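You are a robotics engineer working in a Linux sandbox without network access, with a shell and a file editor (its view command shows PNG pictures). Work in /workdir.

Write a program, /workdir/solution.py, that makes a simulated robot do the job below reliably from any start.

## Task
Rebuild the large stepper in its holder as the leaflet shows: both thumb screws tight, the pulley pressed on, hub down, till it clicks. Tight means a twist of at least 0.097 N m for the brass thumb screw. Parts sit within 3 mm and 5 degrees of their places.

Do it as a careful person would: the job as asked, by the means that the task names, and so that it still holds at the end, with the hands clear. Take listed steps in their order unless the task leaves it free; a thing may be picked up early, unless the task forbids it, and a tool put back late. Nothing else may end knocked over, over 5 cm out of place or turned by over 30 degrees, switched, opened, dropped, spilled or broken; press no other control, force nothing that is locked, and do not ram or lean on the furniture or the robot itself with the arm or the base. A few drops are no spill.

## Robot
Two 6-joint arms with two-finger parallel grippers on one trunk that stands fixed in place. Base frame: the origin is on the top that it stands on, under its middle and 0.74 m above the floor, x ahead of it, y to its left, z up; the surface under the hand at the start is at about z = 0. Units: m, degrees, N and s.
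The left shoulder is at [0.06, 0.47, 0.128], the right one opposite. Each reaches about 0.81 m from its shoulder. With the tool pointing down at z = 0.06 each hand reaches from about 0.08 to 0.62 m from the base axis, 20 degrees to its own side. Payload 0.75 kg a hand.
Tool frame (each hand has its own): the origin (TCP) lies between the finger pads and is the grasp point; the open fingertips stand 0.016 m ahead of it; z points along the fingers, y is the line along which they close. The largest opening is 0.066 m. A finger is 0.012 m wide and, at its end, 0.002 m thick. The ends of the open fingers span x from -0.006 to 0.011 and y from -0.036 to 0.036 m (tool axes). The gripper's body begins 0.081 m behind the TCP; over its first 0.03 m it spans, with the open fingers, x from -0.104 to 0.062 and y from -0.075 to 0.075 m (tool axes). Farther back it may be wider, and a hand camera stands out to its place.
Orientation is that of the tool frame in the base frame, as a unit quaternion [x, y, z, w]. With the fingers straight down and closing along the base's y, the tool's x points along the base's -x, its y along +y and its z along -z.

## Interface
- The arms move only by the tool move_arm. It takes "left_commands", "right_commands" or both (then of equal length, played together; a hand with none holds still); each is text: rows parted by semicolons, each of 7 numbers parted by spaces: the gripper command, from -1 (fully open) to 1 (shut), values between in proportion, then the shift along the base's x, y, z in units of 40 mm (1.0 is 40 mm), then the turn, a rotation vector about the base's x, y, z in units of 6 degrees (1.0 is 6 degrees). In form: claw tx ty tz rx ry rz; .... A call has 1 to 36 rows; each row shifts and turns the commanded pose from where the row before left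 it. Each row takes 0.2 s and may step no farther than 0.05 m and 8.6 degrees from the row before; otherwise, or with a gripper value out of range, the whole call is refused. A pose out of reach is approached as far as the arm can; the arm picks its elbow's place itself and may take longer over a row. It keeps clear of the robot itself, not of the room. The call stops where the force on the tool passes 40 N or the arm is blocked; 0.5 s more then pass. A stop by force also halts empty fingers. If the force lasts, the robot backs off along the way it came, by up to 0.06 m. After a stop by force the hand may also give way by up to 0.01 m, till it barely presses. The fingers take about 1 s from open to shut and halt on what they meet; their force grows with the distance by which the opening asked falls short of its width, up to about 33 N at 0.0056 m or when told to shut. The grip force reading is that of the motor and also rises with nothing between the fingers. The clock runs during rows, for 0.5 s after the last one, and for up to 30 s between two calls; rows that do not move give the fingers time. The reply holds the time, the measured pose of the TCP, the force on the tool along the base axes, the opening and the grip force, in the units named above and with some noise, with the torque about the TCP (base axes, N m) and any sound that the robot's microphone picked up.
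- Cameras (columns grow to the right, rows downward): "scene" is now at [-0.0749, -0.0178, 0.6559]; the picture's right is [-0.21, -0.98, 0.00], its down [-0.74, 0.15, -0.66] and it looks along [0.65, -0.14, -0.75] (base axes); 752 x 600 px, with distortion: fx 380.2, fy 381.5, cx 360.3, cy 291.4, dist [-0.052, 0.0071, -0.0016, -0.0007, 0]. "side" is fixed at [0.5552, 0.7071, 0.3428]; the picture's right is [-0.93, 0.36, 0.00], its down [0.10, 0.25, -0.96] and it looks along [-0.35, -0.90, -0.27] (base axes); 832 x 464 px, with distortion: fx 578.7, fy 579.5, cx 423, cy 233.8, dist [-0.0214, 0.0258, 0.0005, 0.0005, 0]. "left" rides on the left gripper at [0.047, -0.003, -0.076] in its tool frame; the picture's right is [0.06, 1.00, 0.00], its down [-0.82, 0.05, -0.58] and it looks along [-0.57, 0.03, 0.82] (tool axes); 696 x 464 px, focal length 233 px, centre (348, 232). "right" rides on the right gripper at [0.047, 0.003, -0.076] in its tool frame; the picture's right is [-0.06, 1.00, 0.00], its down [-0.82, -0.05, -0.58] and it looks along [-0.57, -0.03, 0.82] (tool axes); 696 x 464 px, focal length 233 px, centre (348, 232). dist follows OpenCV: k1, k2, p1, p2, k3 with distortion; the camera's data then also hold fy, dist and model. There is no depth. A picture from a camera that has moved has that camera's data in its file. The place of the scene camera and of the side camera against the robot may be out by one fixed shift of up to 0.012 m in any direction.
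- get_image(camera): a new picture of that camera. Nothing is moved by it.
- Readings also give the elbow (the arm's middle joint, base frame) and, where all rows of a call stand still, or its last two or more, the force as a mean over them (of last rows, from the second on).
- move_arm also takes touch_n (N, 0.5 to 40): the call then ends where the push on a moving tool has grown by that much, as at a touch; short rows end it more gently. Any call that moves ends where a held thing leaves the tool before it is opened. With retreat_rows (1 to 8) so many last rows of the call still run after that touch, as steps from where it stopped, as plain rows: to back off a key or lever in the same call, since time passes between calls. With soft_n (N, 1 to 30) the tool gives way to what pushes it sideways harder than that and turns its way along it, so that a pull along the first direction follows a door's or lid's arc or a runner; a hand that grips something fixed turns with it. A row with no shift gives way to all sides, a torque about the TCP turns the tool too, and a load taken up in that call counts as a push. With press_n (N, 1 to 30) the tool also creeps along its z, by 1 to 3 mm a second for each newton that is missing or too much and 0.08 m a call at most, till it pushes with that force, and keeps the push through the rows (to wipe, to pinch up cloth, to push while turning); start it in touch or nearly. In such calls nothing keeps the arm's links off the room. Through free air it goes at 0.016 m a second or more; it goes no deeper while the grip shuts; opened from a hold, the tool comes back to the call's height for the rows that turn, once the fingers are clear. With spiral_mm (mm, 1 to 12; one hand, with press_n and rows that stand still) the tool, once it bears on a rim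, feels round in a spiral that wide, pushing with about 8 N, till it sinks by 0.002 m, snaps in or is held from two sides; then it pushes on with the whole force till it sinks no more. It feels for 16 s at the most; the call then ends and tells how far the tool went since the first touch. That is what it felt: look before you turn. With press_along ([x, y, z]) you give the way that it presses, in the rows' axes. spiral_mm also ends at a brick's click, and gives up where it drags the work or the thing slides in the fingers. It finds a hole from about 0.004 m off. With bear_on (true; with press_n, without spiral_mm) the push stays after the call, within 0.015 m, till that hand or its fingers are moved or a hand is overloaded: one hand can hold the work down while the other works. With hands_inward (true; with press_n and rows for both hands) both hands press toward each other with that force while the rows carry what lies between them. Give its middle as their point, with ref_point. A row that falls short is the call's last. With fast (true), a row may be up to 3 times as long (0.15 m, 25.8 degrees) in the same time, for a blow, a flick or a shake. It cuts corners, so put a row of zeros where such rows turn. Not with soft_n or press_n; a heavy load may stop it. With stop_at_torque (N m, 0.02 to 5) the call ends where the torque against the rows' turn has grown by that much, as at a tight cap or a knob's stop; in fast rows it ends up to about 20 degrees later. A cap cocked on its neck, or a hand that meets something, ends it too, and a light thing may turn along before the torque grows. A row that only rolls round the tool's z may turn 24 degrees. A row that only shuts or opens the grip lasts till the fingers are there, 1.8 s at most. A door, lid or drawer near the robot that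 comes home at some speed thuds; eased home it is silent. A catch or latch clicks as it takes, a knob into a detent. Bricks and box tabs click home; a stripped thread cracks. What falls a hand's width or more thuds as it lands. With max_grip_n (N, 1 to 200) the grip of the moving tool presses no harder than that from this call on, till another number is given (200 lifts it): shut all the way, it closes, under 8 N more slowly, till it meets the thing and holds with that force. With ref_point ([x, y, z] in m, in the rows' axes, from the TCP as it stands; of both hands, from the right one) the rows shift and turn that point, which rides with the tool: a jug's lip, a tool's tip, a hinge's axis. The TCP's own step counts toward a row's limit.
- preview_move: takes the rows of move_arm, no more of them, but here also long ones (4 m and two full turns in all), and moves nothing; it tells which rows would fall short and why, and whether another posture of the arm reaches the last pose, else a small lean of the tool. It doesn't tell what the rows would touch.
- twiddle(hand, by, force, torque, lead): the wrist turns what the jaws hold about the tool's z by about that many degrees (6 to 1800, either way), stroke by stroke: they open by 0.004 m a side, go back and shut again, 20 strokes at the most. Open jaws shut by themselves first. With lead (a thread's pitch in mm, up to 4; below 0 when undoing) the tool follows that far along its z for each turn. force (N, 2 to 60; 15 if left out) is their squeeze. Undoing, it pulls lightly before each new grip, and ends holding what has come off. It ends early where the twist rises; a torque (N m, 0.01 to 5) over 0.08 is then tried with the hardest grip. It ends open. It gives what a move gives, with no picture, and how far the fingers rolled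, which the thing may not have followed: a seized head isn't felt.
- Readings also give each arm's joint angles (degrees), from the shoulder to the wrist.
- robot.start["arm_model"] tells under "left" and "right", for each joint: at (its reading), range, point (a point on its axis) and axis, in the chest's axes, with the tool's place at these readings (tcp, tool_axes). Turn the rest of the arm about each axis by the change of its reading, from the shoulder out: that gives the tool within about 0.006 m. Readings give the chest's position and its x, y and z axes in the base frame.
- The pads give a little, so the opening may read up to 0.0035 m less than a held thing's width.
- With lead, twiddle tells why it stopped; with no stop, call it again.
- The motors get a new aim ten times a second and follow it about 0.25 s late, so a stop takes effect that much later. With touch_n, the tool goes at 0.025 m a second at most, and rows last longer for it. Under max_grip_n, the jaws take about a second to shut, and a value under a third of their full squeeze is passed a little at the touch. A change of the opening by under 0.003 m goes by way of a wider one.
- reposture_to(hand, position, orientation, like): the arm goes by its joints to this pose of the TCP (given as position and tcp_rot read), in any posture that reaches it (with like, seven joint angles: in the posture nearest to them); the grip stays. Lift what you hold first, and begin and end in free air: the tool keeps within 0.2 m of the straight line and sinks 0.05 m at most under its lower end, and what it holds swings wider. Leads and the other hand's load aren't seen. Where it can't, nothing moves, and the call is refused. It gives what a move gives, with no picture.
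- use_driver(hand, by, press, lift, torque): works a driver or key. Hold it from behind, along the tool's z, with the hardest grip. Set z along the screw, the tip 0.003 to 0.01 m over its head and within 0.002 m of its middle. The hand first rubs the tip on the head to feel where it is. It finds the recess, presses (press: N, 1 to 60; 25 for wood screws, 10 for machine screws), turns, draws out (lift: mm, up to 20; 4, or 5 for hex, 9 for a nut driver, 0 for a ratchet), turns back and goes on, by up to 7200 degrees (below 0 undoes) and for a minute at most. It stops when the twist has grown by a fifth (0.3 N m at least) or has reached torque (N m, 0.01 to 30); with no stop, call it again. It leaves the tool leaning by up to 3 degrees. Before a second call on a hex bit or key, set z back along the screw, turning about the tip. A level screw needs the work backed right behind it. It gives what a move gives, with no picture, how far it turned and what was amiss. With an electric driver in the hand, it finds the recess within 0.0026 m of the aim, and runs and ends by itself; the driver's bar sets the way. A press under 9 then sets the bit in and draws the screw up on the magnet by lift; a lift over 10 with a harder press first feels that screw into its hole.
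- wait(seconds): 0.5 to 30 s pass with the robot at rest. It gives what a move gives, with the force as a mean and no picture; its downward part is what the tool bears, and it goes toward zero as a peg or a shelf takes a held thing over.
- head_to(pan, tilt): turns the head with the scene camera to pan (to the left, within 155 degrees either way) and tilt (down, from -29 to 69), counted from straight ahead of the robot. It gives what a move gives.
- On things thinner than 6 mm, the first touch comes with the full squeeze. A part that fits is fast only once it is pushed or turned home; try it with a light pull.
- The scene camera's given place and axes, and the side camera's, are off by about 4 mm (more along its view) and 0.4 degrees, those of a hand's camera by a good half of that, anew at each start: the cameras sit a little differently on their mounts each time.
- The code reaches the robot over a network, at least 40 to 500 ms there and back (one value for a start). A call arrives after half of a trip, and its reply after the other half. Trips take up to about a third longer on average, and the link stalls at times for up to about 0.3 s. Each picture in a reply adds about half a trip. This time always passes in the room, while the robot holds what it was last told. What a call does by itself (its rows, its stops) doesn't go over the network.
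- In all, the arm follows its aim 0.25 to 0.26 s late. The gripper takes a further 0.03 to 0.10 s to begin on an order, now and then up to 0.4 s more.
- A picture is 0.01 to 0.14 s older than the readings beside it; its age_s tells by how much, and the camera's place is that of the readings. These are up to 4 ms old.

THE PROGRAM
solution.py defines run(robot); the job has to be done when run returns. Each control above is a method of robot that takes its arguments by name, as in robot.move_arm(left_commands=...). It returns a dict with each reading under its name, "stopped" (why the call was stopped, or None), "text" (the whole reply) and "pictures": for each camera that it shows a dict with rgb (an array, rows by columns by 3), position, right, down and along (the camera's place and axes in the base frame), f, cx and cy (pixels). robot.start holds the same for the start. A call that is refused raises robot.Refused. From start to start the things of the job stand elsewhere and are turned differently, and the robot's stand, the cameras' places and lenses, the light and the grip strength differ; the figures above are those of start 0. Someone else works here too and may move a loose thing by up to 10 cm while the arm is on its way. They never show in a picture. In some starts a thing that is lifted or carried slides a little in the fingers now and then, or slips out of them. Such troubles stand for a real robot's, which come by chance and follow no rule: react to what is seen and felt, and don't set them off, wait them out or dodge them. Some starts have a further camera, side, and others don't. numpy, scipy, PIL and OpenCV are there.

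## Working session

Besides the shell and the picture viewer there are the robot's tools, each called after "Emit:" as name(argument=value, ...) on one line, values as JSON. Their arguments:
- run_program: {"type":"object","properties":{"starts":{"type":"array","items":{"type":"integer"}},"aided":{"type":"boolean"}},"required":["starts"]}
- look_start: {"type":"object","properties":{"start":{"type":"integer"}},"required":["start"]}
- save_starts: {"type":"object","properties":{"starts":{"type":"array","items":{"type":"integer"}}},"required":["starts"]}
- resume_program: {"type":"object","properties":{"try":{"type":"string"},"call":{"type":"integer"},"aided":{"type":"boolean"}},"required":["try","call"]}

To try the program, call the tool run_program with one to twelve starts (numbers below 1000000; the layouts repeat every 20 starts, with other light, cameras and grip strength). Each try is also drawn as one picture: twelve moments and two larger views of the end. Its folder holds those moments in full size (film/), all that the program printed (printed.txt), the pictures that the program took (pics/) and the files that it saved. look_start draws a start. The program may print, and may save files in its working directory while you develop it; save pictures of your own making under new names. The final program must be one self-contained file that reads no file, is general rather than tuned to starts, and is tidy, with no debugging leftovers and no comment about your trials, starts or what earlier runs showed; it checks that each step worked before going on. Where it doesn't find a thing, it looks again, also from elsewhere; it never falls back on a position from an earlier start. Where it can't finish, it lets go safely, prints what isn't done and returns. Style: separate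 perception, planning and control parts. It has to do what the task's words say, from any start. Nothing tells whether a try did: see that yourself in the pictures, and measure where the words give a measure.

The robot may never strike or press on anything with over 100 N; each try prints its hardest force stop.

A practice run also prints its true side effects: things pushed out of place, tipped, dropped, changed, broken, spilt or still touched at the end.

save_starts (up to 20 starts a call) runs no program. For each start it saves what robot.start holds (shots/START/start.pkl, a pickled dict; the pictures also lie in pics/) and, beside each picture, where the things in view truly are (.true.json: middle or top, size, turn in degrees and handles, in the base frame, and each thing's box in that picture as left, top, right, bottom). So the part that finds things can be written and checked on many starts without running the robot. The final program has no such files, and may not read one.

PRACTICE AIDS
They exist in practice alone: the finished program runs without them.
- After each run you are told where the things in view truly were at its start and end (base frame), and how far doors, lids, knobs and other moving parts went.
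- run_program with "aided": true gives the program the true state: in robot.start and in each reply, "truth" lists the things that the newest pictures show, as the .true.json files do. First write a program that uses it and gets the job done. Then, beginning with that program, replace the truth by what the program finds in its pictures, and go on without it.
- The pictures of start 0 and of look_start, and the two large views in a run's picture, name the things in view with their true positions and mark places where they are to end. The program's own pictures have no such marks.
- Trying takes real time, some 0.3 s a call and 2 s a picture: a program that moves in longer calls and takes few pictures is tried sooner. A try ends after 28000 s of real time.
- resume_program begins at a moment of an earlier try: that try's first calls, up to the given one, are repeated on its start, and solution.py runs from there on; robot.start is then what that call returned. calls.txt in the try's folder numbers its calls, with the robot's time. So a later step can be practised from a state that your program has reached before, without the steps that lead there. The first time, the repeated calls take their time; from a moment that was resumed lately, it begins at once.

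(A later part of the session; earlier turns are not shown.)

```bash
cd /workdir && sed -n 1,300p src/j_job.py
```

```text
# =============================================================================
# The job, part 1: getting about, finding the parts and handling them
# =============================================================================
class Bench:
    """The robot at its table, with all that it believes about the things there."""

    def __init__(self, robot):
        self.robot, self.belief = robot, Belief()
        self.hands = [Hand(self.belief, name, robot.start) for name in ("left", "right")]
        self.arms = {hand: Arm(robot, hand) for hand in self.hands}
        self.things = [Thing(self.belief, kind)
                       for kind in (HOLDER, REAR_CAP, STATOR, ROTOR, FRONT_CAP, SCREW, SCREW, PULLEY)]
        self.holder, self.rear, self.stator, self.rotor, self.front, *self.screws, self.pulley = self.things
        self.eyes = Eyes(robot, self.belief, self.things)
        self.survey = Survey(robot, self.belief, self.things)
        self.parked, self.calibrated, self.sleeves = set(), set(), []
        self.motor_checked = False
        self.in_work = None     # the part last reached for
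        for hand in self.hands:
            self.eyes.calibrate_mount(View(robot.start["pictures"][hand.name]), hand)

    # ---- where the parts belong ----
    def built(self):
        """The holder and what sits in it, from the top down."""
        return [thing for thing in self.things[::-1] if thing.seated] + [self.holder]

    def guide(self, thing):
        return {REAR_CAP: self.holder, STATOR: self.rear, ROTOR: self.stator, FRONT_CAP: self.stator,
                SCREW: self.front, PULLEY: self.rotor}[thing.kind]

    def seat(self, thing, guide=None):
        guide = guide or self.guide(thing)
        while guide is not self.holder and not guide.seated:
            guide = self.guide(guide)
        across = SCREW_HOLES[self.screws.index(thing)] if thing.kind is SCREW else (0, 0)
        return guide.T @ pose(np.r_[across, thing.kind.seat - guide.kind.seat] * MM)

    def height(self, thing):
        """How far a part stands above its seat, in mm."""
        return (inverse(self.seat(thing)) @ thing.T)[2, 3] / MM

    def over_motor(self, thing):
        """Whether any of a part is over the holder's frame."""
        return np.abs(carry(inverse(self.holder.T) @ thing.T, np.vstack(thing.shape.skin))[:, :2]).max(axis=1).min() < 45 * MM

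    def in_bore(self, thing):
        """Whether the stator is round a rotor's body or a screw's shank."""
        return (thing.kind in (ROTOR, SCREW) and self.stator.seated and self.height(thing) < thing.kind.gates[1] - 5
                and np.linalg.norm((thing.T - self.seat(thing))[:2, 3]) < 5 * MM)

    def shake(self):
        """Allows that a touch has moved what is built."""
        for thing in self.built():
            thing.loosen(*{HOLDER: (0.15, 0.1), REAR_CAP: (1, 0.2), FRONT_CAP: (1, 1)}.get(thing.kind, (0, 0.3)))

    # ---- getting about ----
    def held_by(self, hand):
        return [thing for thing in self.things if thing.parent is hand]

    def obstacles(self, but=None):
        bodies = [(carry(thing.T, corners), 0.0 if thing.identified else 4 * MM)
                  for thing in self.things if thing.found and thing is not but and not thing.held for corners in thing.shape.skin]
        fixed = [carry(T, SLEEVE.skin[0]) for T in self.sleeves] + self.survey.clutter + [TRUNK]
        return Obstacles(bodies + [(corners, 0.0) for corners in fixed], self.survey.leaflet)

    def planner(self, thing):
        return Planner(self.hands, thing.kind, self.seat(thing), self.obstacles(but=thing), self.survey.places)

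    def travel(self, hand, goal):
        self.parked.discard(hand)
        self.arms[hand].travel(goal, [carry(inverse(hand.T) @ thing.T, np.vstack(thing.shape.skin)) for thing in self.held_by(hand)])

    def park(self, but=None):
        for hand in self.hands:
            if hand is not but and hand not in self.parked:
                side = np.sign(hand.linkage.shoulder[1])
                self.travel(hand, pose((0.33, 0.30 * side, 0.25)) @ tool_pose(-side * 30 * DEG, 0))
                self.parked.add(hand)

    def call_on(self, hand):
        """Clears the other hand away. A hand's first looks, and the first after a trouble, are at the motor."""
        self.park(but=hand)
        if hand not in self.calibrated or not self.motor_checked:
            self.check_motor(hand)
        return self.arms[hand]

    def nearest_hand(self, point):
        return min(self.hands, key=lambda hand: np.linalg.norm(point - hand.linkage.shoulder))

    # ---- looking ----
    def view(self, hand, point, distance, swings=range(-90, 91, 30)):
        """Takes a hand's camera to where it sees a point. Gives whether it could."""
        goal, cost = plan_viewpoint(hand, point, distance + 0.08 * len(self.held_by(hand)), self.obstacles(), swings)
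        if cost == np.inf:
            return False
        if not self.held_by(hand):
            self.arms[hand].claw = claw_for(FULL_OPENING)
        self.travel(hand, goal)
        return True

    def watch(self, hand, things):
        """A look that has to show the first of the things. Gives those that it shows."""
        seen = self.eyes.look(hand, things)
        if things[0] not in seen:
            raise Trouble(f"the {things[0].kind.name} isn't where it should be")
        return seen

    def find(self, thing):
        """Looks over the table from the head, and then with each hand from several places, till the thing shows."""
        self.park()
        for pan in 0, 20, -20:
            if not thing.found:
                self.survey.from_head(pan)
        for x, y in itertools.product((0.27, 0.48), (0.05, -0.05, 0.25, -0.25)) if self.survey.leaflet else ():
            point = np.array([x, y, 0.0])
            hand = self.nearest_hand(point)
            if not thing.found:
                self.park(but=hand)
                if self.view(hand, point, 0.2):
                    self.survey.from_hand(self.eyes.picture(hand), hand)
        if not thing.found:
            self.survey.refuted.clear()
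            raise Trouble(f"the {thing.kind.name} isn't to be seen")

    def inspect(self, hand, thing):
        """Makes sure from close by of a thing that was seen from afar."""
        point = thing.middle
        point[2] = max(carry(thing.T, Z * 0.7 * thing.kind.height * MM)[2], BOARD_HEIGHT + 0.7 * thing.kind.height * MM)
        for swings, margin in ((-30, 0, 30), 0.02), ((60, 90), 0.015), ((-60, -90), 0.0):
            if self.view(hand, point, 0.075, swings) and self.eyes.identify(hand, thing, margin):
                return self.eyes.assume_level(thing)
        self.survey.refute(thing)
        raise Trouble(f"the {thing.kind.name} isn't where it was seen")

    def check_motor(self, hand):
        """Looks at what is built from several sides, which also shows the arm's errors."""
        built, seen = self.built(), set()
        middle = carry(self.holder.T, Z * MM * max(thing.kind.seat + thing.kind.height for thing in built) / 2)
        for swings, distance in ((-60, -45, -30), 0.15), ((30, 45, 60), 0.12), ((-15, 0, 15), 0.10):
            if self.view(hand, middle, distance, swings):
                seen.update(self.eyes.look(hand, built[::-1]))
            missing = [] if self.held_by(hand) else [
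                thing for k, thing in enumerate(built[:-1])
                if thing not in seen and (thing.kind is SCREW or not seen.intersection(built[:k]))]
            if hand in self.calibrated and self.holder in seen and not missing:
                break
        if self.holder not in seen:
            self.holder.lose()
            raise Trouble("the holder isn't where it was seen")
        self.holder.identified = self.motor_checked = True
        self.calibrated.add(hand)
        for thing in missing:
            self.doubt(thing)
        if missing:
            raise Trouble(f"the {missing[0].kind.name} has left its place")

    def doubt(self, thing):
        """A part is no longer known to be where it was. Over the motor it is looked for there first."""
        if not self.over_motor(thing):
            return thing.lose()
        in_bore, seat = self.in_bore(thing), self.seat(thing)
        T = seat @ turn(Z * yaw_of(inverse(seat) @ thing.T)) if thing.held or in_bore else thing.T
        thing.set_loose(T, spread((1, 1, 5), 1) if in_bore else spread((4, 4, 8), 6))

    # ---- taking and leaving ----
    def align(self, hand, work, goal, watched, across, along, enough=lambda: False):
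        """Brings the frame work() to goal(), looks and corrects till it is within so many mm."""
        for _ in range(3):
            if enough():
                return
            self.arms[hand].bring(work(), goal())
            self.watch(hand, watched)
            error = to_twist(inverse(goal()) @ work())
            if np.linalg.norm(error[:2]) + abs(error[5]) * 15 * MM < across * MM and abs(error[2]) < along * MM:
                return

    def align_grip(self, hand, thing, grip, above, watched, across, along):
        touch = pose(grip.touch, thing.T[:3, :3].T)
        self.align(hand, lambda: hand.T @ inverse(grip.T) @ touch, lambda: raised(thing.T @ touch, above),
                   [thing, *watched], across, along)

    def reach_for(self, hand, thing, grip, opening, watched=()):
        """Comes down on a thing from above till it lies between the open fingers."""
        above = overhang(thing.shape, thing.T, thing.T @ grip.T) + 5 * MM
        self.arms[hand].claw = claw_for(opening)
        self.travel(hand, raised(thing.T @ grip.T, above + 0.015))
        self.watch(hand, [thing, *watched])
        self.align_grip(hand, thing, grip, above, watched, 2.2, 4)
        self.align_grip(hand, thing, grip, 0.0, watched, 1.6, 1.5)

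    def pick(self, thing, plan):
        hand, arm, kind = plan.hand, self.call_on(plan.hand), thing.kind
        self.in_work = thing
        self.reach_for(hand, thing, plan.grip, plan.grip.approach_opening)
        arm.set_opening(0)
        if abs(hand.opening - plan.grip.width + MM) > 4 * MM:
            raise Trouble(f"the fingers missed the {kind.name}")
        if thing.shape is SLEEVED_SCREW:
            self.sleeves.append(thing.T)
            thing.shape = kind.shape
        rest, touch = thing.T, carry(inverse(hand.T) @ thing.T, plan.grip.touch)
        thing.attach(hand, spread(1.2, 1.5))
        arm.slack.load, arm.heard = kind.mass, ""
        arm.move(raised(hand.T, (45 if kind is SCREW else 25) * MM), 0.008)
        thing.loosen(1, 2)
        self.check_hold(hand, thing)
        if kind is not SCREW and carry(hand.T, touch)[2] - carry(thing.T, plan.grip.touch)[2] > 5 * MM:
            self.set_down(hand, thing, rest)
            raise Trouble(f"the {kind.name} has slid in the fingers")

    def check_hold(self, hand, thing, others=()):
        if hand.opening < 3 * MM:
            raise Trouble(f"the {thing.kind.name} has left the fingers")
        thing.guided = self.in_bore(thing)
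        thing.loosen(0.2, 0.3)
        return self.watch(hand, [thing, *others])

    def let_go(self, hand, thing):
        """Opens the fingers and draws them clear of a thing."""
        arm = self.arms[hand]
        arm.slack.load = 0.0
        arm.relax()
        arm.set_opening(release_opening(hand.opening + MM))
        arm.move(raised(hand.T, overhang(thing.shape, thing.T, hand.T) + 0.02), 0.008)

    def set_down(self, hand, thing, goal):
        self.arms[hand].bring(thing.T, raised(goal, -4 * MM), 0.003, free=False)
        thing.attach(None, spread(2, 3))
        self.let_go(hand, thing)
        self.watch(hand, [thing])
        self.eyes.assume_level(thing)

    def put_down(self, hand, thing):
        """Leaves a held part where it can be taken again: on the table, or a screw in its sleeve."""
        putting = self.planner(thing).putting(hand, inverse(thing.T) @ hand.T, hand.opening)
        if putting:
            goal, rim = putting[1], 0.0
        elif thing.kind is SCREW and self.sleeves:
            sleeve = self.sleeves.pop()
            goal, rim = standing(*sleeve[:3, 3], yaw_of(thing.T)), 34 * MM
        else:
            raise Trouble(f"there is no place to put the {thing.kind.name}")
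        self.travel(hand, raised(goal, rim + 0.025) @ inverse(thing.T) @ hand.T)
        self.check_hold(hand, thing)
        self.align(hand, lambda: thing.T, lambda: raised(goal, rim + 0.008), [thing], 1.0 if rim else 3, 3)
        self.set_down(hand, thing, goal)

    def make_sure_of(self, thing):
        if not thing.found:
            self.find(thing)
        if not thing.identified:
            plan = self.planner(thing).transfer(thing.T)
            hand = plan.hand if plan else self.nearest_hand(thing.middle)
            self.call_on(hand)
            self.inspect(hand, thing)

    def shift(self, thing):
        """Moves a part to a better place on the table, and stands it up if that can be done."""
        if not thing.held:
            self.make_sure_of(thing)
            plan = self.planner(thing).relay(thing.T)
            if plan is None:
                raise Trouble(f"no hand can take the {thing.kind.name}")
            self.pick(thing, plan)
        self.put_down(thing.parent, thing)

    def recover(self):
        """Draws the hands back, with what they still hold, and looks over the table anew."""
        for hand, arm in self.arms.items():
            for thing in self.held_by(hand):
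                thing.loosen(2, 3)
                if hand.opening < 3 * MM:
                    self.doubt(thing)
                    self.in_work = None
            if not self.held_by(hand):
                arm.slack.load = 0.0
                if arm.claw > 0.99:
                    arm.set_opening(release_opening(hand.opening + 0.005))
            if hand not in self.parked:
                arm.move(raised(hand.T, 0.04), 0.006)
        if self.in_work and self.in_work.found and not self.in_work.parent:
            self.doubt(self.in_work)
        self.in_work, self.motor_checked = None, False
        self.park()
        self.survey.from_head(0)


# =============================================================================
# The job, part 2: building the motor
# =============================================================================
class Job(Bench):
    TRIES = 6                   # at each step
    PECKS = 8                   # at each gate
    PITCH = 0.8                 # mm, of a thumb screw
    RUN_DOWN = 2240 * DEG       # takes a screw that rests on its thread just down to the cap
    STROKE = 320 * DEG
    TIGHT = 0.097               # N m
    RESISTING = 0.06            # a twist that no free screw shows
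```

```bash
cd /workdir && sed -n 301,600p src/j_job.py
```

```text
    PROOFS = 10                 # so many of the noisy readings have to show a twist

    def __init__(self, robot):
        super().__init__(robot)
        self.turns_left, self.twists, self.free_twists = {}, {}, {hand: [] for hand in self.hands}
        self.clicked = False
        self.setbacks = Counter()

    # ---- setting a part in ----
    def sits(self, thing):
        """Whether a part is down on its seat, and turned so that the screws can pass."""
        kind, off = thing.kind, inverse(self.seat(thing)) @ thing.T
        askew = abs(wrap(yaw_of(off), 2 * np.pi / kind.symmetry)) if kind.symmetry else 0.0
        return (abs(self.height(thing)) < (8 if kind is SCREW else np.clip(kind.gates[-1] / 2, 1.6, 3))
                and np.linalg.norm(off[:2, 3]) < 3 * MM and tilt_of(off) < 5 * DEG
                and askew < (1.8 if kind is STATOR else 4) * DEG and (self.clicked or kind is not PULLEY))

    def settle(self, thing, down=True):
        """Takes in that a part is in its place: level, within its play and, if it is down, at its height."""
        guide, seat, kind = self.guide(thing), self.seat(thing), thing.kind
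        lean, depth = 0.3 if kind in (ROTOR, SCREW) else 0.1, 0.1 if down and kind is not SCREW else 20
        thing.attach(guide, spread(0.3, 0.3) if down else spread((1, 1, 1.5), 1))
        yaw = yaw_of(inverse(seat) @ thing.T)
        thing.relabel(turn(-Z * (np.round(yaw / np.pi) * np.pi if kind.symmetry else yaw)))
        sitting = inverse(guide.T) @ seat @ turn(Z * yaw_of(inverse(seat) @ thing.T))
        self.belief.update(self.belief.get(thing), sitting, np.linalg.inv(spread((kind.play, kind.play, depth), (lean, lean, 1e3))))

    def lower(self, hand, thing, goal):
        """Lowers a held part towards a goal where it may meet something, and looks how far it got."""
        self.arms[hand].bring(thing.T, goal, 0.003, free=False)
        self.shake()
        self.check_hold(hand, thing, self.built())

    def pass_gate(self, hand, thing, gate, over):
        """Pecks at an opening till a held part has entered it; over(height, aside) gives poses on its axis."""
        inside = lambda: self.height(thing) < max(gate - 2.5, 1.3)
        lead = np.zeros(2)
        for peck in range(self.PECKS):
            search = 0.2 * peck * (peck > 1) * np.array([np.cos(2.4 * peck), np.sin(2.4 * peck)])
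            aside = lead + search
            if peck or gate == thing.kind.gates[0]:
                self.align(hand, lambda: thing.T, lambda: over(gate + 5, aside), [thing, *self.built()], 1.3, 3.5, inside)
            elif self.height(thing) > gate + 9:
                self.lower(hand, thing, over(gate + 4))
            if not inside():
                self.lower(hand, thing, over(gate - 6, aside))
            if not inside() and self.height(thing) < gate - 1.5 and tilt_of(inverse(self.seat(thing)) @ thing.T) < 1.5 * DEG:
                self.lower(hand, thing, over(gate - 9, aside))
            if inside():
                return
            off = inverse(self.seat(thing)) @ thing.T
            towards_free_side = np.clip(off[:2, 2] / (5 * DEG), -0.6, 0.6)
            lead = np.clip(lead + 0.35 * (search - off[:2, 3] / MM) + towards_free_side, -2, 2)
        raise Trouble(f"the {thing.kind.name} doesn't go in")

    def thread(self, screw):
        """Takes in that a screw passes through its hole in the front cap."""
        point = self.front.estimate().inverse() @ screw.estimate() @ pose(Z * (SCREW.gates[0] - 3 - self.height(screw)) * MM)
        miss = np.r_[np.array(SCREW_HOLES[self.screws.index(screw)]) * MM - point.T[:2, 3], 0]
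        if np.linalg.norm(miss) > 6 * MM:
            raise Trouble("the thumb screw isn't in its hole")
        self.belief.update(point, pose(miss) @ point.T, np.diag([1, 1, 0, 0, 0, 0]) / (0.4 * MM) ** 2)

    def pass_stator(self, hand, screw, yaw):
        """Steers the loose front cap, by the screw that is in it, till the stator's hole takes the screw."""
        gate, lead = SCREW.gates[1], np.zeros(3)
        over = lambda height: pose(lead) @ self.seat(screw, self.stator) @ pose(Z * height * MM) @ turn(Z * yaw)
        self.thread(screw)
        self.lower(hand, screw, over(gate + 5))
        for _ in range(2 * self.PECKS):
            self.thread(screw)
            if self.height(screw) < gate - 2.5:
                return
            around = self.stator.T[:3, :3] @ unit([1, -1, 0])
            askew = around * (around @ (self.seat(screw, self.stator) - self.seat(screw))[:3, 3])
            if np.linalg.norm(askew) < 0.6 * MM and self.height(screw) > gate + 1.5:
                lead = 0.5 * lead
                self.lower(hand, screw, over(gate - 5))
            else:
                lead = askew + unit(askew) * min(np.linalg.norm(askew), 0.7 * MM)
                self.lower(hand, screw, over(gate + 4))
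        raise Trouble("the thumb screw doesn't go into the stator")

    def press_home(self, hand, pulley, over):
        """Presses harder and harder till the click is heard."""
        for depth in 5, 9, 13, 17, 22:
            if "snap" not in self.arms[hand].heard:
                self.lower(hand, pulley, over(-depth))
        self.clicked = "snap" in self.arms[hand].heard

    def set_in(self, hand, thing, yaw):
        kind = thing.kind
        over = lambda height, aside=(0, 0): self.seat(thing) @ pose(np.r_[aside, height] * MM) @ turn(Z * yaw)
        self.travel(hand, over(kind.gates[0] + ARRIVAL) @ inverse(thing.T) @ hand.T)
        if len(self.check_hold(hand, thing, self.built())) < 2:
            raise Trouble("the holder isn't where it was")
        for gate in kind.gates[:1 if kind is SCREW else None]:
            self.pass_gate(hand, thing, gate, over)
        if kind is SCREW:
            self.pass_stator(hand, thing, yaw)
            for height in 20, 1:
                self.lower(hand, thing, over(height))
                self.thread(thing)
        elif kind is PULLEY:
            self.press_home(hand, thing, over)
        elif self.height(thing) > 1:
            self.lower(hand, thing, over(-5))

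    def install(self, thing):
        """Takes a part one move nearer to its seat: onto it, or else to where it can be taken well."""
        if not thing.held:
            self.make_sure_of(thing)
            if self.sits(thing):
                return self.settle(thing)
            plan = self.planner(thing).transfer(thing.T)
            if plan is None:
                self.setbacks[self.install, thing] += 0.5
                return self.shift(thing)
            self.pick(thing, plan)
        hand = thing.parent
        cost, yaw = self.planner(thing).setting(hand, inverse(thing.T) @ hand.T, hand.opening)
        if cost == np.inf or (thing.tries >= 2 and thing.kind is not SCREW):
            self.setbacks[self.install, thing] += 0.5
            return self.put_down(hand, thing)
        thing.tries += 1
        self.call_on(hand)
        self.in_work = thing
        self.set_in(hand, thing, yaw)
        thing.attach(None, spread(0.7, 1.0))
        if thing.kind in (ROTOR, SCREW):
            self.settle(thing, down=False)
        self.let_go(hand, thing)
        self.shake()
        self.watch(hand, [thing] + [other for other in self.built() if other is not thing])
        if not self.sits(thing):
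            thing.attach(None, 0.0)
            raise Trouble(f"the {thing.kind.name} isn't down on its seat")
        self.settle(thing)
        self.turns_left[thing] = self.RUN_DOWN
        self.twists.pop(thing, None)

    # ---- tightening ----
    def grip_head(self, hand, screw, stance, roll, squeeze):
        """Takes hold of a screw's head with the wrist rolled to that angle. The wrist rolls there above the shaft."""
        arm = self.arms[hand]
        roll -= hand.angles_for(screw.T @ twist_grip(*stance, 0.0).T)[5]
        grip = twist_grip(*stance, roll)
        back = hand.angles_for(screw.T @ grip.T)[5] - hand.angles[5]
        if np.linalg.norm((hand.T - screw.T @ grip.T)[:3, 3]) > 0.015:
            self.reach_for(hand, screw, grip, TWIST_OPENING, [self.front])
        else:
            if abs(back) > 5 * DEG:
                arm.move(raised(hand.T, 0.022), 0.008, still=0)
                arm.roll(back)
                self.align_grip(hand, screw, grip, 0.014, [self.front], 2.6, 6)
            self.align_grip(hand, screw, grip, 0.0, [self.front], 1.6, 2)
        arm.set_opening(0, squeeze)
        if abs(hand.opening - grip.width + MM) > 3 * MM:
            raise Trouble("the fingers missed the thumb screw")

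    def leave_head(self, hand, screw):
        self.arms[hand].set_opening(TWIST_OPENING)
        self.belief.loosen(screw, spread((0, 0, 0.7), 0))
        self.shake()

    def run_down(self, hand, screw, stance):
        """Spins a screw in with long strokes. The grip is light, so that it slips once the head is down."""
        arm = self.arms[hand]
        while self.turns_left[screw] > 30 * DEG:
            stroke = min(self.STROKE, self.turns_left[screw])
            self.grip_head(hand, screw, stance, -self.STROKE / 2, 10)
            self.turns_left[screw] -= stroke
            arm.roll(stroke - 2 * arm.FEEL)
            self.free_twists[hand] += [arm.feel(), arm.feel()]
            self.leave_head(hand, screw)

    def firm_turn(self, hand, screw, stance):
        """One hard grip, turned in short steps. Gives the screw's twist over each three steps in a row."""
        self.grip_head(hand, screw, stance, hand.angles[5] if hand.angles[5] < 50 * DEG else -self.STROKE / 2, 200)
        gripped, torques = hand.T[:3, 3], []
        while len(torques) < 3 or (len(torques) < 16 and np.linalg.norm(hand.T[:3, 3] - gripped) < 2.5 * MM):
            torques.append(self.arms[hand].feel())
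        self.leave_head(hand, screw)
        return np.convolve(torques, np.ones(3) / 3, "valid") - np.median(self.free_twists[hand] or [0.1])

    def tighten(self, screw):
        """Runs a screw down, then turns it with hard grips till it has put up the twist asked for time and again."""
        plan = plan_twist(self.hands, screw, self.obstacles(but=screw))
        if plan is None:
            raise Trouble("no hand can turn the thumb screw")
        _, hand, *stance = plan
        arm, felt = self.call_on(hand), [0.0] * self.PROOFS
        self.turns_left.setdefault(screw, 0.0)
        self.run_down(hand, screw, stance)
        for grips_left in range(10)[::-1]:
            felt = sorted([*felt, *self.firm_turn(hand, screw, stance)])[-self.PROOFS:]
            if felt[0] >= (self.TIGHT if grips_left else self.RESISTING):
                self.twists[screw] = np.mean(felt)
                return arm.move(raised(hand.T, 0.03), 0.008)
            if felt[-1] < self.RESISTING and self.height(screw) > 1.3:
                self.turns_left[screw] = (self.height(screw) - 0.7) / self.PITCH * 2 * np.pi
                break
        raise Trouble("the thumb screw doesn't get tight")

    # ---- the order of things ----
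    def finish(self, holder):
        self.park(but=self.nearest_hand(holder.middle))
        self.check_motor(self.nearest_hand(holder.middle))

    def steps_left(self):
        """The leaflet's steps that aren't done, each as a method and its part."""
        return ([(self.install, thing) for thing in self.things[1:-1] if not thing.seated]
                + [(self.tighten, screw) for screw in self.screws if screw not in self.twists or not screw.seated]
                + [(self.install, self.pulley)] * (not self.pulley.seated))

    def next_step(self):
        if not self.holder.found:
            return self.find, self.holder
        steps = self.steps_left()
        if not steps:
            return None if self.motor_checked else (self.finish, self.holder)
        in_the_way = [thing for thing in self.things[1:] if thing is not steps[0][1]
                      and thing.found and not thing.seated and (thing.held or self.over_motor(thing))]
        return (self.shift, in_the_way[0]) if in_the_way else steps[0]

    def attempt(self, method, *arguments):
        try:
            method(*arguments)
        except (Trouble, self.robot.Refused) as trouble:
            print("Trouble:", trouble)
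            return False
        return True

    def run(self):
        fine = True
        while (step := self.next_step()) and self.setbacks[step] < self.TRIES:
            left = len(self.steps_left())
            fine = self.attempt(*step) if fine else self.attempt(self.recover)
            self.setbacks[step] += 0.1 if fine else 1
            self.motor_checked &= not left or bool(self.steps_left())
        self.wind_up()

    def wind_up(self):
        """Leaves nothing in the hands, draws them clear and tells what isn't done."""
        for hand in self.hands:
            for thing in self.held_by(hand):
                if not self.attempt(self.put_down, hand, thing) and thing.held:
                    print(f"The {thing.kind.name} is still in the {hand.name} hand.")
            if not self.held_by(hand) and self.arms[hand].claw > 0.99:
                self.attempt(self.arms[hand].set_opening, release_opening(hand.opening + 0.005))
        self.attempt(self.park)
        for method, thing in self.steps_left():
            print(f"Not done: {method.__name__} the {thing.kind.name}.")
        for twist in self.twists.values():
            if twist < self.TIGHT:
                print(f"A thumb screw is down, but its twist read only {twist:.3f} N m.")


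def run(robot):
    Job(robot).run()
```

```bash
cd /workdir && cat build.py dev/hooks.py dev/lib.py dev/droptest.py dev/x_drop.py dev/ed.py
```

```text
import sys,glob,base64,zlib
mode=sys.argv[1] if len(sys.argv)>1 else 'dev'
parts=[open(f).read() for f in sorted(glob.glob('/workdir/src/*.py'))]
if mode!='final': parts=[p.replace('        best = int(np.argmax(merits))\n','        best = int(np.argmax(merits)); self.merits = merits\n') for p in parts]; parts.append(open('/workdir/dev/hooks.py').read())
for f in sys.argv[2:]: parts.append('\nRESUME=%r\n'%base64.b64encode(zlib.compress(open(f,'rb').read())).decode() if f.endswith('.pkl') else open(f).read())
open('/workdir/solution.py','w').write(''.join(parts)); compile(''.join(parts),'s','exec'); print('built',mode,sum(p.count('\n') for p in parts),'lines')

# ---------------- dev hooks (never in the final file) ----------------
import pickle, time, traceback, functools, io, base64, zlib
np.set_printoptions(precision=2, suppress=True, linewidth=220)
U6 = np.r_[[MM]*3, [DEG]*3]
OUT = open('trace.txt', 'w'); RESUME = None
class Rec:
    def __init__(s, robot):
        s._r = robot; s.start = robot.start; s.Refused = robot.Refused; s.log = []; s.truth = {}; s.t = 0; s.dbg = []
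        s._note('start', {}, robot.start)
    def _note(s, name, kw, r):
        n = len(s.log); e = dict(r); e['pictures'] = {}
        for c, p in r['pictures'].items():
            e['pictures'][c] = {k: v for k, v in p.items() if k != 'rgb'}
            if SAVE: cv2.imwrite('im%03d_%s.png' % (n, c), np.asarray(p['rgb'])[..., ::-1])
        e['call'] = name; e['kw'] = kw; s.log.append(e); s.t = r.get('t', s.t)
        if r.get('truth'):
            s.truth = {}
            for t in r['truth']: s.truth.setdefault(t['name'], []).append(t)
        if r.get('stopped'): say('STOP', r['stopped'][:250])
        extra = [l for l in r.get('text', '').split('\n') if l and not l.startswith(('t:', 'left', 'right', 'chest', 'head', 'truth', 'stopped'))]
        extra += [l for l in r.get('text', '').split('\n') if l.startswith(('left ', 'right ')) and 'joints allow' not in l]
        if extra and name != 'get_image' and name != 'start': say('TEXT', extra)
    def __getattr__(s, name):
        if name.startswith('__'): raise AttributeError(name)
        def f(**kw):
            r = getattr(s._r, name)(**kw); s._note(name, kw, r); return r
        return f
REC = None; SAVE = True; JOB = None
def say(*a): print('[%3d %4.0f]' % ((len(REC.log) - 1, REC.t) if REC else (0, 0)), *a, flush=True, file=OUT)
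def hook(cls, name, before=None, after=None):
    if not hasattr(cls, name): return
    f = getattr(cls, name)
    @functools.wraps(f)
    def g(*a, **k):
        if before: before(*a, **k)
        r = f(*a, **k)
        if after: after(r, *a, **k)
        return r
    setattr(cls, name, g)
def off_seat(thing, T):
    rel = inverse(JOB.seat(thing)) @ T; y = yaw_of(rel)
    return to_twist(rel @ turn(-Z * (np.round(y / np.pi) * np.pi if thing.kind.symmetry else y))) / U6
def _acc(eyes, hand, thing, fit):
    seen = hand.camera().inverse() @ thing.estimate()
    rel = ''
    try:
        e = off_seat(thing, hand.camera().T @ fit.T)
        if np.linalg.norm(e[:2]) < 20: rel = ' seat%s' % np.round(e, 1)
    except Exception: pass
    if fit.visible > 0: say('   %s %-13s sup %.2f vis %3.0f sur %.1f %s d%s%s' % (hand.name[0], thing.kind.name, fit.support, fit.visible, fit.surprise, 'ok ' if merit(fit) >= Eyes.CONVINCING else 'meh' if merit(fit) >= Eyes.PASSABLE and fit.visible > 40 else 'BAD', np.round(to_twist(inverse(seen.T) @ fit.T) / U6, 1), rel))
    REC.dbg.append(dict(n=len(REC.log) - 1, cam=hand.name, kind=thing.kind.name, T=fit.T, prior=seen.T, cov=eyes.belief.covariance(seen), sup=fit.support, tool=inverse(hand.camera().T) @ hand.T, opening=hand.opening,
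                        others=[(o.kind.name, inverse(hand.camera().T) @ o.T) for o in eyes.things if o.found and o is not thing]))
hook(Eyes, 'accept', before=_acc)
def _sent(r, arm, *a, **k):
    say(' move %s pos %s lag %s F %s open %.1f' % (arm.hand.name[0], np.round(arm.hand.T[:3, 3] * 1e3, 1), (arm.linkage.solve(arm.aim) - arm.hand.angles) / DEG, arm.reading('contact_force'), arm.hand.opening * 1e3))
hook(Arm, 'send', after=_sent)
def _followed(r, arm, targets, still=1, **k):
    step = still * MM; G = arm.hand.pose_for(targets[-1]); T = arm.hand.T; b = unit((G[:3, 3] - arm.linkage.shoulder) * [1, 1, 0]); d = (carry(T, Z * .017) - carry(G, Z * .017)) / MM
    say('  miss %s step %.0f free %d rad %.1f tan %.1f z %.1f turn %.2f' % (arm.hand.name[0], step / MM, k.get('free', True), d @ b, d @ np.cross(Z, b), d[2], np.linalg.norm(rotation_vector(T @ inverse(G))) / DEG))
hook(Arm, 'follow_angles', after=_followed)
hook(Arm, 'roll', after=lambda r, arm, angle, *a, **k: say('ROLL %.0f twist %.3f lag %s pos %s open %.1f grip %.1f F %s' % (angle / DEG, -float(arm.reading('wrist_torque') @ arm.hand.T[:3, 2]), (arm.linkage.solve(arm.aim) - arm.hand.angles) / DEG, np.round(arm.hand.T[:3, 3] * 1e3, 1), arm.hand.opening * 1e3, arm.reading('grasp_force'), arm.reading('contact_force'))))
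def _pick(job, thing, p):
    say('PICK', thing.kind.name, p.hand.name, 'at', np.round(thing.T[:3, 3] * 1e3), 'tilt %.0f slant %.0f/%.0f cost %.2f' % (tilt_of(thing.T) / DEG, slant(thing.T @ p.grip.T) / DEG, slant(p.grip.T) / DEG, p.cost), np.round(p.hand.angles_for(thing.T @ p.grip.T) / DEG))
hook(Bench, 'pick', before=_pick)
hook(Survey, 'take', after=lambda r, sv, thing, found, camera: say('SURVEY', thing.kind.name, np.round(thing.middle * 1e3), 'tilt %.0f yaw %.0f score %.2f guises %d' % (tilt_of(thing.T) / DEG, yaw_of(thing.T) / DEG, found[0].score, len(thing.guises))))
hook(Survey, 'from_head', after=lambda r, sv, pan: say('HEAD', pan, 'leaflet', sv.leaflet and (np.round(sv.leaflet.T[:2, 3], 3), round(yaw_of(sv.leaflet.T) / DEG)), 'places', len(sv.places), 'clutter', len(sv.clutter)))
hook(Eyes, 'identify', after=lambda r, eyes, hand, thing, margin: say('IDENT', thing.kind.name, r, thing.identified, np.round(thing.middle * 1e3), 'tilt %.0f yaw %.0f' % (tilt_of(thing.T) / DEG, yaw_of(thing.T) / DEG), getattr(eyes, 'merits', '')))
hook(Job, 'firm_turn', after=lambda r, job, hand, screw, stance: say('FIRM %s free %.3f height %.1f tilt %.0f' % (np.round(r, 2).tolist(), np.median(job.free_twists[hand] or [0]), job.height(screw), stance[1] / DEG)))
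hook(Bench, 'put_down', after=lambda r, job, hand, thing: say('PUT', thing.kind.name, np.round(thing.middle * 1e3), 'tilt %.1f' % (tilt_of(thing.T) / DEG)))
hook(Job, 'lower', after=lambda r, job, hand, thing, goal, *a, **k: say('LOWER', thing.kind.name, 'to', np.round(off_seat(thing, goal)[:3], 1), 'got', np.round(off_seat(thing, thing.T), 1)))
hook(Job, 'settle', before=lambda job, thing, *a, **k: say('SETTLE', thing.kind.name, np.round(off_seat(thing, thing.T), 1)))
for _c in (Bench, Job):
    for _n in [n for n in vars(_c) if n in ('install', 'inspect', 'set_in', 'let_go', 'tighten', 'press_home', 'put_down', 'recover', 'shift', 'find', 'check_motor', 'doubt', 'wind_up', 'finish')]:
        hook(_c, _n, before=lambda *a, _n=_n, **k: say('==', _n, [x.kind.name for x in a if isinstance(x, Thing)]))
hook(Trouble, '__init__', before=lambda t, *a: say('TROUBLE', *a))
class _P(pickle.Pickler):
    def persistent_id(s, o):
        if o is REC: return 'REC'
        if o is REC.start: return 'START'
        if isinstance(o, (type, Kind)): return next((k for k, v in globals().items() if v is o), None)
class _U(pickle.Unpickler):
    def persistent_load(s, k): return REC.start if k == 'START' else globals()[k]
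def _check(job, *a):
    with open('check%03d.pkl' % (len(REC.log) - 1), 'wb') as f: _P(f).dump({k: v for k, v in vars(job).items() if k != 'setbacks'})
hook(Job, 'attempt', before=_check)
_init = Job.__init__
def _new(job, robot):
    global JOB; JOB = job
    if RESUME: vars(job).update(_U(io.BytesIO(zlib.decompress(base64.b64decode(RESUME)))).load()); job.setbacks = Counter()
    else: _init(job, robot)
Job.__init__ = _new
_run = run
def run(robot):
    global REC
    REC = Rec(robot); t0 = time.time()
    try: _run(REC)
    except Exception: say(traceback.format_exc()); print(traceback.format_exc()[-600:])
    finally:
        if SAVE: pickle.dump((REC.log, REC.dbg), open('log.pkl', 'wb'))
        for h in JOB.hands: say(h.name, 'offsets', JOB.belief.values[h.name, 'offsets'] / DEG, 'slack', JOB.arms[h].slack.state[6:] / DEG)
        print('END left %d twists %s calls %d robot %.0f s real %.0f s cpu %.0f s' % (len(JOB.steps_left()), np.round(list(JOB.twists.values()), 3).tolist(), len(REC.log), REC.t, time.time() - t0, time.process_time()))
import sys,glob,pickle,json,time; sys.path.insert(0,'/workdir/dev')
for _f in sorted(glob.glob("/workdir/src/*.py")): exec(compile(open(_f).read().replace("best = int(np.argmax(merits))","best = int(np.argmax(merits)); self.merits = merits"),_f,'exec'))
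from mont import *
np.set_printoptions(precision=2,suppress=True,linewidth=220)
KINDS={k.name:k for k in (HOLDER,REAR_CAP,STATOR,ROTOR,FRONT_CAP,SCREW,PULLEY)}
U6=np.r_[[MM]*3,[DEG]*3]
def load(run): return pickle.load(open(f'/workdir/runs/{run}/log.pkl','rb'))
def view_of(run,L,n,cam=None):
    cam=cam or list(L[n]['pictures'])[0]; c=dict(L[n]['pictures'][cam]); c['rgb']=cv2.imread(f'/workdir/runs/{run}/im%03d_%s.png'%(n,cam))[...,::-1]; return View(c)
def screens_of(d):
    return [(fingers_shape(d['opening']),d['tool'],.8*MM)]+[(KINDS[k].shape,T,0.) for k,T in d['others'] if np.linalg.norm(T[:3,3]-d['T'][:3,3])<.12]
def overlay(run,L,D,n,size=500,r=None,dots=True):
    v=view_of(run,L,n); ds=[(d,trace(v,KINDS[d['kind']].shape,d['T'],screens_of(d))) for d in D if d['n']==n]
    ds=[x for x in ds if len(x[1].pixels)]
    px=np.vstack([t.pixels for d,t in ds if d['kind']!='holder' or len(ds)==1] or [np.array([[0,0],[696,464]])]); c=(px.max(0)+px.min(0))/2
    r=r or (px.max(0)-px.min(0)).max()/2+25; z=size/2/r
    im=crop((255*(v.rgb[...,::-1]/255)**0.7).astype(np.uint8),*c,r,z)
    for d,t in ds if dots else ():
        for p,w in zip(t.pixels,t.weights): cv2.circle(im,tuple(((p-c+r)*z*16).astype(int)),14,(0,255,0) if d['sup']>.55 else (0,0,255),-1,cv2.LINE_AA,4)
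    return im
def rows_of(text): return np.array([[float(x) for x in r.split()] for r in text.split(';')])
def aims(L,h):
    """integrated commanded pose per call; segment number grows at each reset"""
    A=read_pose(L[0],h); seg=0
    for n,e in enumerate(L):
        t=e['kw'].get(h+'_commands'); mine=t or e['kw'].get('hand')==h
        if t:
            for r in rows_of(t): A=pose(A[:3,3]+r[1:4]*.04,(turn(r[4:]*6*DEG)@A)[:3,:3])
        if mine:
            if e['stopped'] or not t or 'press_n' in e['kw']: A=read_pose(e,h); seg+=1
            yield n,e,A,seg
def plot(series,out='/workdir/v/a.png',cols=3,W=520,H=300):
    ims=[]
    for title,x,y,c in series:
        im=np.full((H,W,3),255,np.uint8); x,y=np.array(x,float),np.array(y,float); x0,x1,y0,y1=x.min(),x.max(),y.min(),y.max()
        for a,b,k in zip(x,y,np.broadcast_to(c,x.shape)): cv2.circle(im,(int(10+(a-x0)/(x1-x0+1e-9)*(W-20)),int(H-10-(b-y0)/(y1-y0+1e-9)*(H-30))),2,[(200,0,0),(0,0,220),(0,150,0),(0,150,200),(150,0,150),(0,0,0)][int(k)%6],-1)
        cv2.putText(im,'%s x[%.2f %.2f] y[%.2f %.2f]'%(title,x0,x1,y0,y1),(3,12),0,.45,(0,0,0),1); cv2.rectangle(im,(0,0),(W-1,H-1),(0,0,0)); ims.append(im)
    mont(ims,cols,out)
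class _U(pickle.Unpickler):
    def persistent_load(s,k): return None if k in('REC','START') else globals()[k]
def job_at(run,n):
    import __main__
    for k,v in list(globals().items()):
        if isinstance(v,type): setattr(__main__,k,v)
    job=Job.__new__(Job); vars(job).update(_U(open(f'/workdir/runs/{run}/check%03d.pkl'%n,'rb')).load()); return job
import os; os.environ['OMP_NUM_THREADS']='1'; os.environ['OPENBLAS_NUM_THREADS']='1'
from drops import *
from multiprocessing import Pool
cv2.setNumThreads(1)
class Stub:
    def __init__(s,run,L): s.run,s.L,s.n=run,L,None
    def head_to(s,**k): pass
    def get_image(s,camera):
        c=dict(s.L[s.n]['pictures'][camera]); c['rgb']=cv2.imread(f'/workdir/runs/{s.run}/im%03d_%s.png'%(s.n,camera))[...,::-1]; return {'pictures':{camera:c}}
def setup(run,L,e):
    job=job_at(run,e['check']); st=Stub(run,L); job.robot=job.eyes.robot=job.survey.robot=st
    for t in job.things: t.strayed=not t.found
    thing=next(t for t in job.things if t.kind.name==e['drop'])
    return job,st,thing
def one(a):
    run,k=a; L,D=load(run); e=[x for x in D if 'drop' in x][k]; t=e['truth']
    if not t or t['centre'][2]<0: return None
    job,st,thing=setup(run,L,e); t0=time.process_time()
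    st.n=e['check']; job.survey.from_head(0); t1=time.process_time()
    mid=lambda: carry(thing.T,Z*thing.kind.height/2*MM)
    if thing.kind is SCREW and job.screws[1].found and (not thing.found or np.linalg.norm(carry(job.screws[1].T,Z*.04)-t['centre'])<np.linalg.norm(mid()-t['centre'])): thing=job.screws[1]
    s='%s.%d %-6s true %s t%3d | '%(run[-3:],k,e['drop'][:6],np.round(np.array(t['centre'])*1e3).astype(int),t['tilt'])
    if not thing.found: return 0,s+'NOT FOUND'
    d=(mid()-t['centre'])/MM; s+='seen d%s t%3.0f g%d '%(np.round(d).astype(int),tilt_of(thing.T)/DEG,len(thing.guises))
    if np.linalg.norm(d[:2])>35: return 0,s+'WRONG PLACE'
    if not e['views']: return 1,s
    n,h,*_=e['views'][-1]; hand=next(x for x in job.hands if x.name==h); hand.opening=.066; st.n=n
    r=job.eyes.identify(hand,thing,0.02); d=(mid()-t['centre'])/MM; tilt=tilt_of(thing.T)/DEG
    want=min(t['tilt'],180-t['tilt']) if thing.kind is STATOR else t['tilt']; tilt=min(tilt,180-tilt) if thing.kind is STATOR else tilt
    ok=r and thing.identified and abs(tilt-want)<8 and np.linalg.norm(d)<15
    return (2 if ok else 1),s+'| %s d%s t%3.0f %s cpu %.0f+%.0f %s'%(r,np.round(d).astype(int),tilt,np.sort(getattr(job.eyes,'merits',[]))[::-1][:3].tolist().__repr__()[:0]+str(np.array(getattr(job.eyes,'info',[]))),t1-t0,time.process_time()-t1,'ok' if ok else 'FALSE' if r else 'unsure')
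if __name__=='__main__':
    jobs=[]; cnt=Counter()
    for run,L,e in drops(): jobs.append((run,cnt[run],e['drop'])); cnt[run]+=1
    sel=[a for a in sys.argv[1:] if a!='-v']
    jobs=[j[:2] for j in sorted(jobs,key=lambda j:j[2]) if not sel or any(x in j[2] or x=='%s.%d'%(j[0][-3:],j[1]) for x in sel)]
    res=[r for r in Pool(os.cpu_count()).map(one,jobs,1) if r]
    for c,s in res:
        if c<2 or '-v' in sys.argv: print(s)
    print(Counter(c for c,s in res))

_NAMES = {HOLDER: 'motor holder', REAR_CAP: 'rear end cap', STATOR: 'wound stator', ROTOR: 'toothed rotor', FRONT_CAP: 'front end cap', SCREW: 'brass thumb screw', PULLEY: 'blue belt pulley'}
def _drop_travel(job, hand, goal, rng, lo=0.3):
    arm = job.arms[hand]; play = arm.play
    def cut(rows, **o):
        k = int(len(rows) * rng.uniform(lo, 0.9)); say('X drop row', k, 'of', len(rows))
        for a in range(0, len(rows), 36):
            text = "; ".join(" ".join(f"{v:.5f}" for v in (arm.claw if a + i < k else -1, *row)) for i, row in enumerate(rows[a:a + 36]))
            arm.note(job.robot.move_arm(**{hand.name + "_commands": text}))
        arm.claw = -1.0; arm.guess_aim()
    arm.play = cut
    try: job.travel(hand, goal)
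    finally: del arm.play
def _exp(job):
    rng = np.random.default_rng(int(abs(job.robot.start['left_position'][0]) * 1e4) + int(job.robot.start['pictures']['scene']['rgb'].sum()) % 1000)
    job.find(job.holder)
    for thing in (job.rear, job.front, job.stator, job.pulley, job.rotor, job.screws[0]):
        try:
            job.make_sure_of(thing); pl = job.planner(thing); plan = pl.transfer(thing.T)
            if plan is None: continue
            job.pick(thing, plan); hand = plan.hand; hold = inverse(thing.T) @ hand.T
            _, yaw = pl.setting(hand, hold, hand.opening)
            goal = job.seat(thing) @ pose(Z * (thing.kind.gates[0] + ARRIVAL) * MM) @ turn(Z * yaw) @ hold; lo = 0.3
            if thing.kind.symmetry or thing.kind is PULLEY:
                if rng.random() < 0.6:
                    opts = []
                    for _ in range(300):
                        T = pose((rng.uniform(.2, .45), rng.uniform(-.25, .25), .15)) @ tool_pose(rng.uniform(0, 6.28), rng.uniform(-1, 1) * 1.2) @ turn(Z * rng.uniform(0, 6.28))
                        if strain(hand, T) < 3 and job.survey.leaflet.clearance(carry(T, np.vstack(gripper_points(.066)))).min() > .02: opts.append((tilt_of(T @ inverse(hold)), T))
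                    if opts: goal = max(opts, key=lambda o: o[0])[1]; lo = 0.85
            _drop_travel(job, hand, goal, rng, lo)
            at = thing.middle; old = thing.T; thing.lose(); job.arms[hand].slack.load = 0; job.arms[hand].move(raised(hand.T, 0.04), 0.01); job.park()
            n = len(REC.log); job.robot.head_to(pan=0, tilt=58); job.robot.get_image(camera='scene')
            tr = min(job.robot.truth.get(_NAMES[thing.kind], [None]), key=lambda t: t['tilt'] < 3 and thing.kind is SCREW if t else 0)
            say('X landed', thing.kind.name, 'from', np.round(at, 3), 'tilt %.0f' % (tilt_of(old) / DEG), tr and (tr['centre'], tr['tilt'], tr['yaw']))
            _check(job); ns = []
            if tr:
                p = np.array(tr['centre']); h = job.nearest_hand(p); job.park(but=h)
                for dist, sw in (0.15, range(-90, 91, 30)), (0.075, (-30, 0, 30)):
                    if job.view(h, p + Z * 0.005, dist, sw): job.eyes.picture(h); ns.append((len(REC.log) - 1, h.name, h.camera().T, h.T, h.opening))
            REC.dbg.append(dict(n=-1, drop=thing.kind.name, check=n + 1, truth=tr, views=ns, at=at))
        except (Trouble, job.robot.Refused) as t:
            say('X failed', t); job.attempt(job.recover)
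Job.run = _exp
def sub(path, old, new, count=1):
    path = '/workdir/' + path
    s = open(path).read()
    assert s.count(old) >= 1, ('missing', old[:70])
    assert count != 1 or s.count(old) == 1, ('many', old[:70])
    open(path, 'w').write(s.replace(old, new))
```

```bash
cd /workdir && cat dev/stest.py dev/drops.py; ls runs | tail -40
```

```text
from lib import *
NAMES = {'motor holder': HOLDER, 'wound stator': STATOR, 'rear end cap': REAR_CAP, 'front end cap': FRONT_CAP, 'toothed rotor': ROTOR, 'brass thumb screw': SCREW, 'blue belt pulley': PULLEY}
def mid(kind,T): return carry(T,np.array([0,-3.5*(kind is REAR_CAP),kind.height/2])*MM)
def case(s):
    if os.path.exists(f'/workdir/shots/{s}'):
        st=pickle.load(open(f'/workdir/shots/{s}/start.pkl','rb')); return st,st['pictures']['scene'],[x for x in json.load(open(f'/workdir/shots/{s}/pics/000_scene.true.json'))['things'] if 'tilt' in x]
    run=f'015_start{s}'; L,D=load(run); c=dict(L[4]['pictures']['scene']); c['rgb']=cv2.imread(f'/workdir/runs/{run}/im004_scene.png')[...,::-1]
    return L[0],c,[x for x in L[4]['truth'] if 'tilt' in x]
import os
class R:
    def __init__(s,p): s.p=p
    def head_to(s,**k): pass
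    def get_image(s,camera): return {'pictures':{'scene':s.p}}
def survey_of(s):
    st,pic,tr=case(s); b=Belief(); things=[Thing(b,k) for k in (HOLDER,REAR_CAP,STATOR,ROTOR,FRONT_CAP,SCREW,SCREW,PULLEY)]
    sv=Survey(R(pic),b,things); sc={}; tk=sv.take
    def take(thing,found,camera):
        g=found[0]; sc[thing]=(g.score,max([x.score for x in found if not x.near(g.middle,.05) and thing.kind is not SCREW],default=0)); tk(thing,found,camera)
    sv.take=take; sv.from_head(0); return sv,things,tr,sc,pic
if __name__=='__main__':
  for s in [int(a) for a in sys.argv[1:]]:
    t0=time.time(); sv,things,tr,sc,pic=survey_of(s); out='%3d'%s; E={}
    for th in things:
        T=[x for x in tr if NAMES.get(x['name']) is th.kind]
        if th.found and T: x=min(T,key=lambda x:np.linalg.norm(mid(th.kind,th.T)-x['centre'])); E[th]=((mid(th.kind,th.T)-x['centre'])[:2]*1e3,x)
    m=np.median([e for e,x in E.values()],axis=0); out+=' off%.0f'%np.linalg.norm(m)
    for th in things:
        k=th.kind
        if th not in E: out+=' | %s NONE!!'%k.name[:4]; continue
        e,x=E[th]; e=np.linalg.norm(e-m); ye=wrap(yaw_of(th.T)/DEG-x['yaw'],360/k.symmetry if k is HOLDER else 90) if k.symmetry else tilt_of(th.T)/DEG-x['tilt']
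        if k is ROTOR: out+=' G%s'%[(int(np.linalg.norm((mid(k,th.T@g)-x['centre'])[:2]*1e3-m)),int(tilt_of(th.T@g)/DEG-x['tilt'])) for _,g in th.guises]
        out+=' | %s %.2f/%.2f%s'%(k.name[:2],*sc[th],' e%.0f y%.0f!!'%(e,ye) if e>12 or abs(ye)>9 else '')
    print(out,'%.0fs'%(time.time()-t0),flush=True)
from lib import *
def drops():
    for d in sorted(glob.glob('/workdir/runs/023_*')):
        run=d.split('/')[-1]; L,D=load(run)
        for e in D:
            if 'drop' in e: yield run,L,e
if __name__=='__main__':
    ims=[];lab=[]
    for run,L,e in drops():
        t=e['truth']
        if t and t['tilt']>45 and e['drop'] in sys.argv[1].split(',') and e['views']:
            n,h,C,T,o=e['views'][-1]; v=view_of(run,L,n); p=v.project(carry(inverse(C),t['centre']))
            ims.append(crop(v.rgb[...,::-1].astype(np.uint8),*p,70,2.4)); lab.append('%s %s %d'%(run[-3:],e['drop'][:6],t['tilt']))
    mont(ims,5,labels=lab)
016_start314
016_start317
017_start301
017_start302
017_start304
017_start305
017_start306
017_start308
017_start309
017_start310
017_start312
017_start313
017_start314
017_start319
018_start306
019_start400
019_start403
019_start405
019_start407
019_start409
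019_start410
019_start411
019_start413
019_start415
019_start416
019_start417
019_start418
020_start413
021_start413
022_start413
023_start441
023_start442
023_start444
023_start446
023_start448
023_start449
023_start453
023_start454
023_start456
023_start457
```

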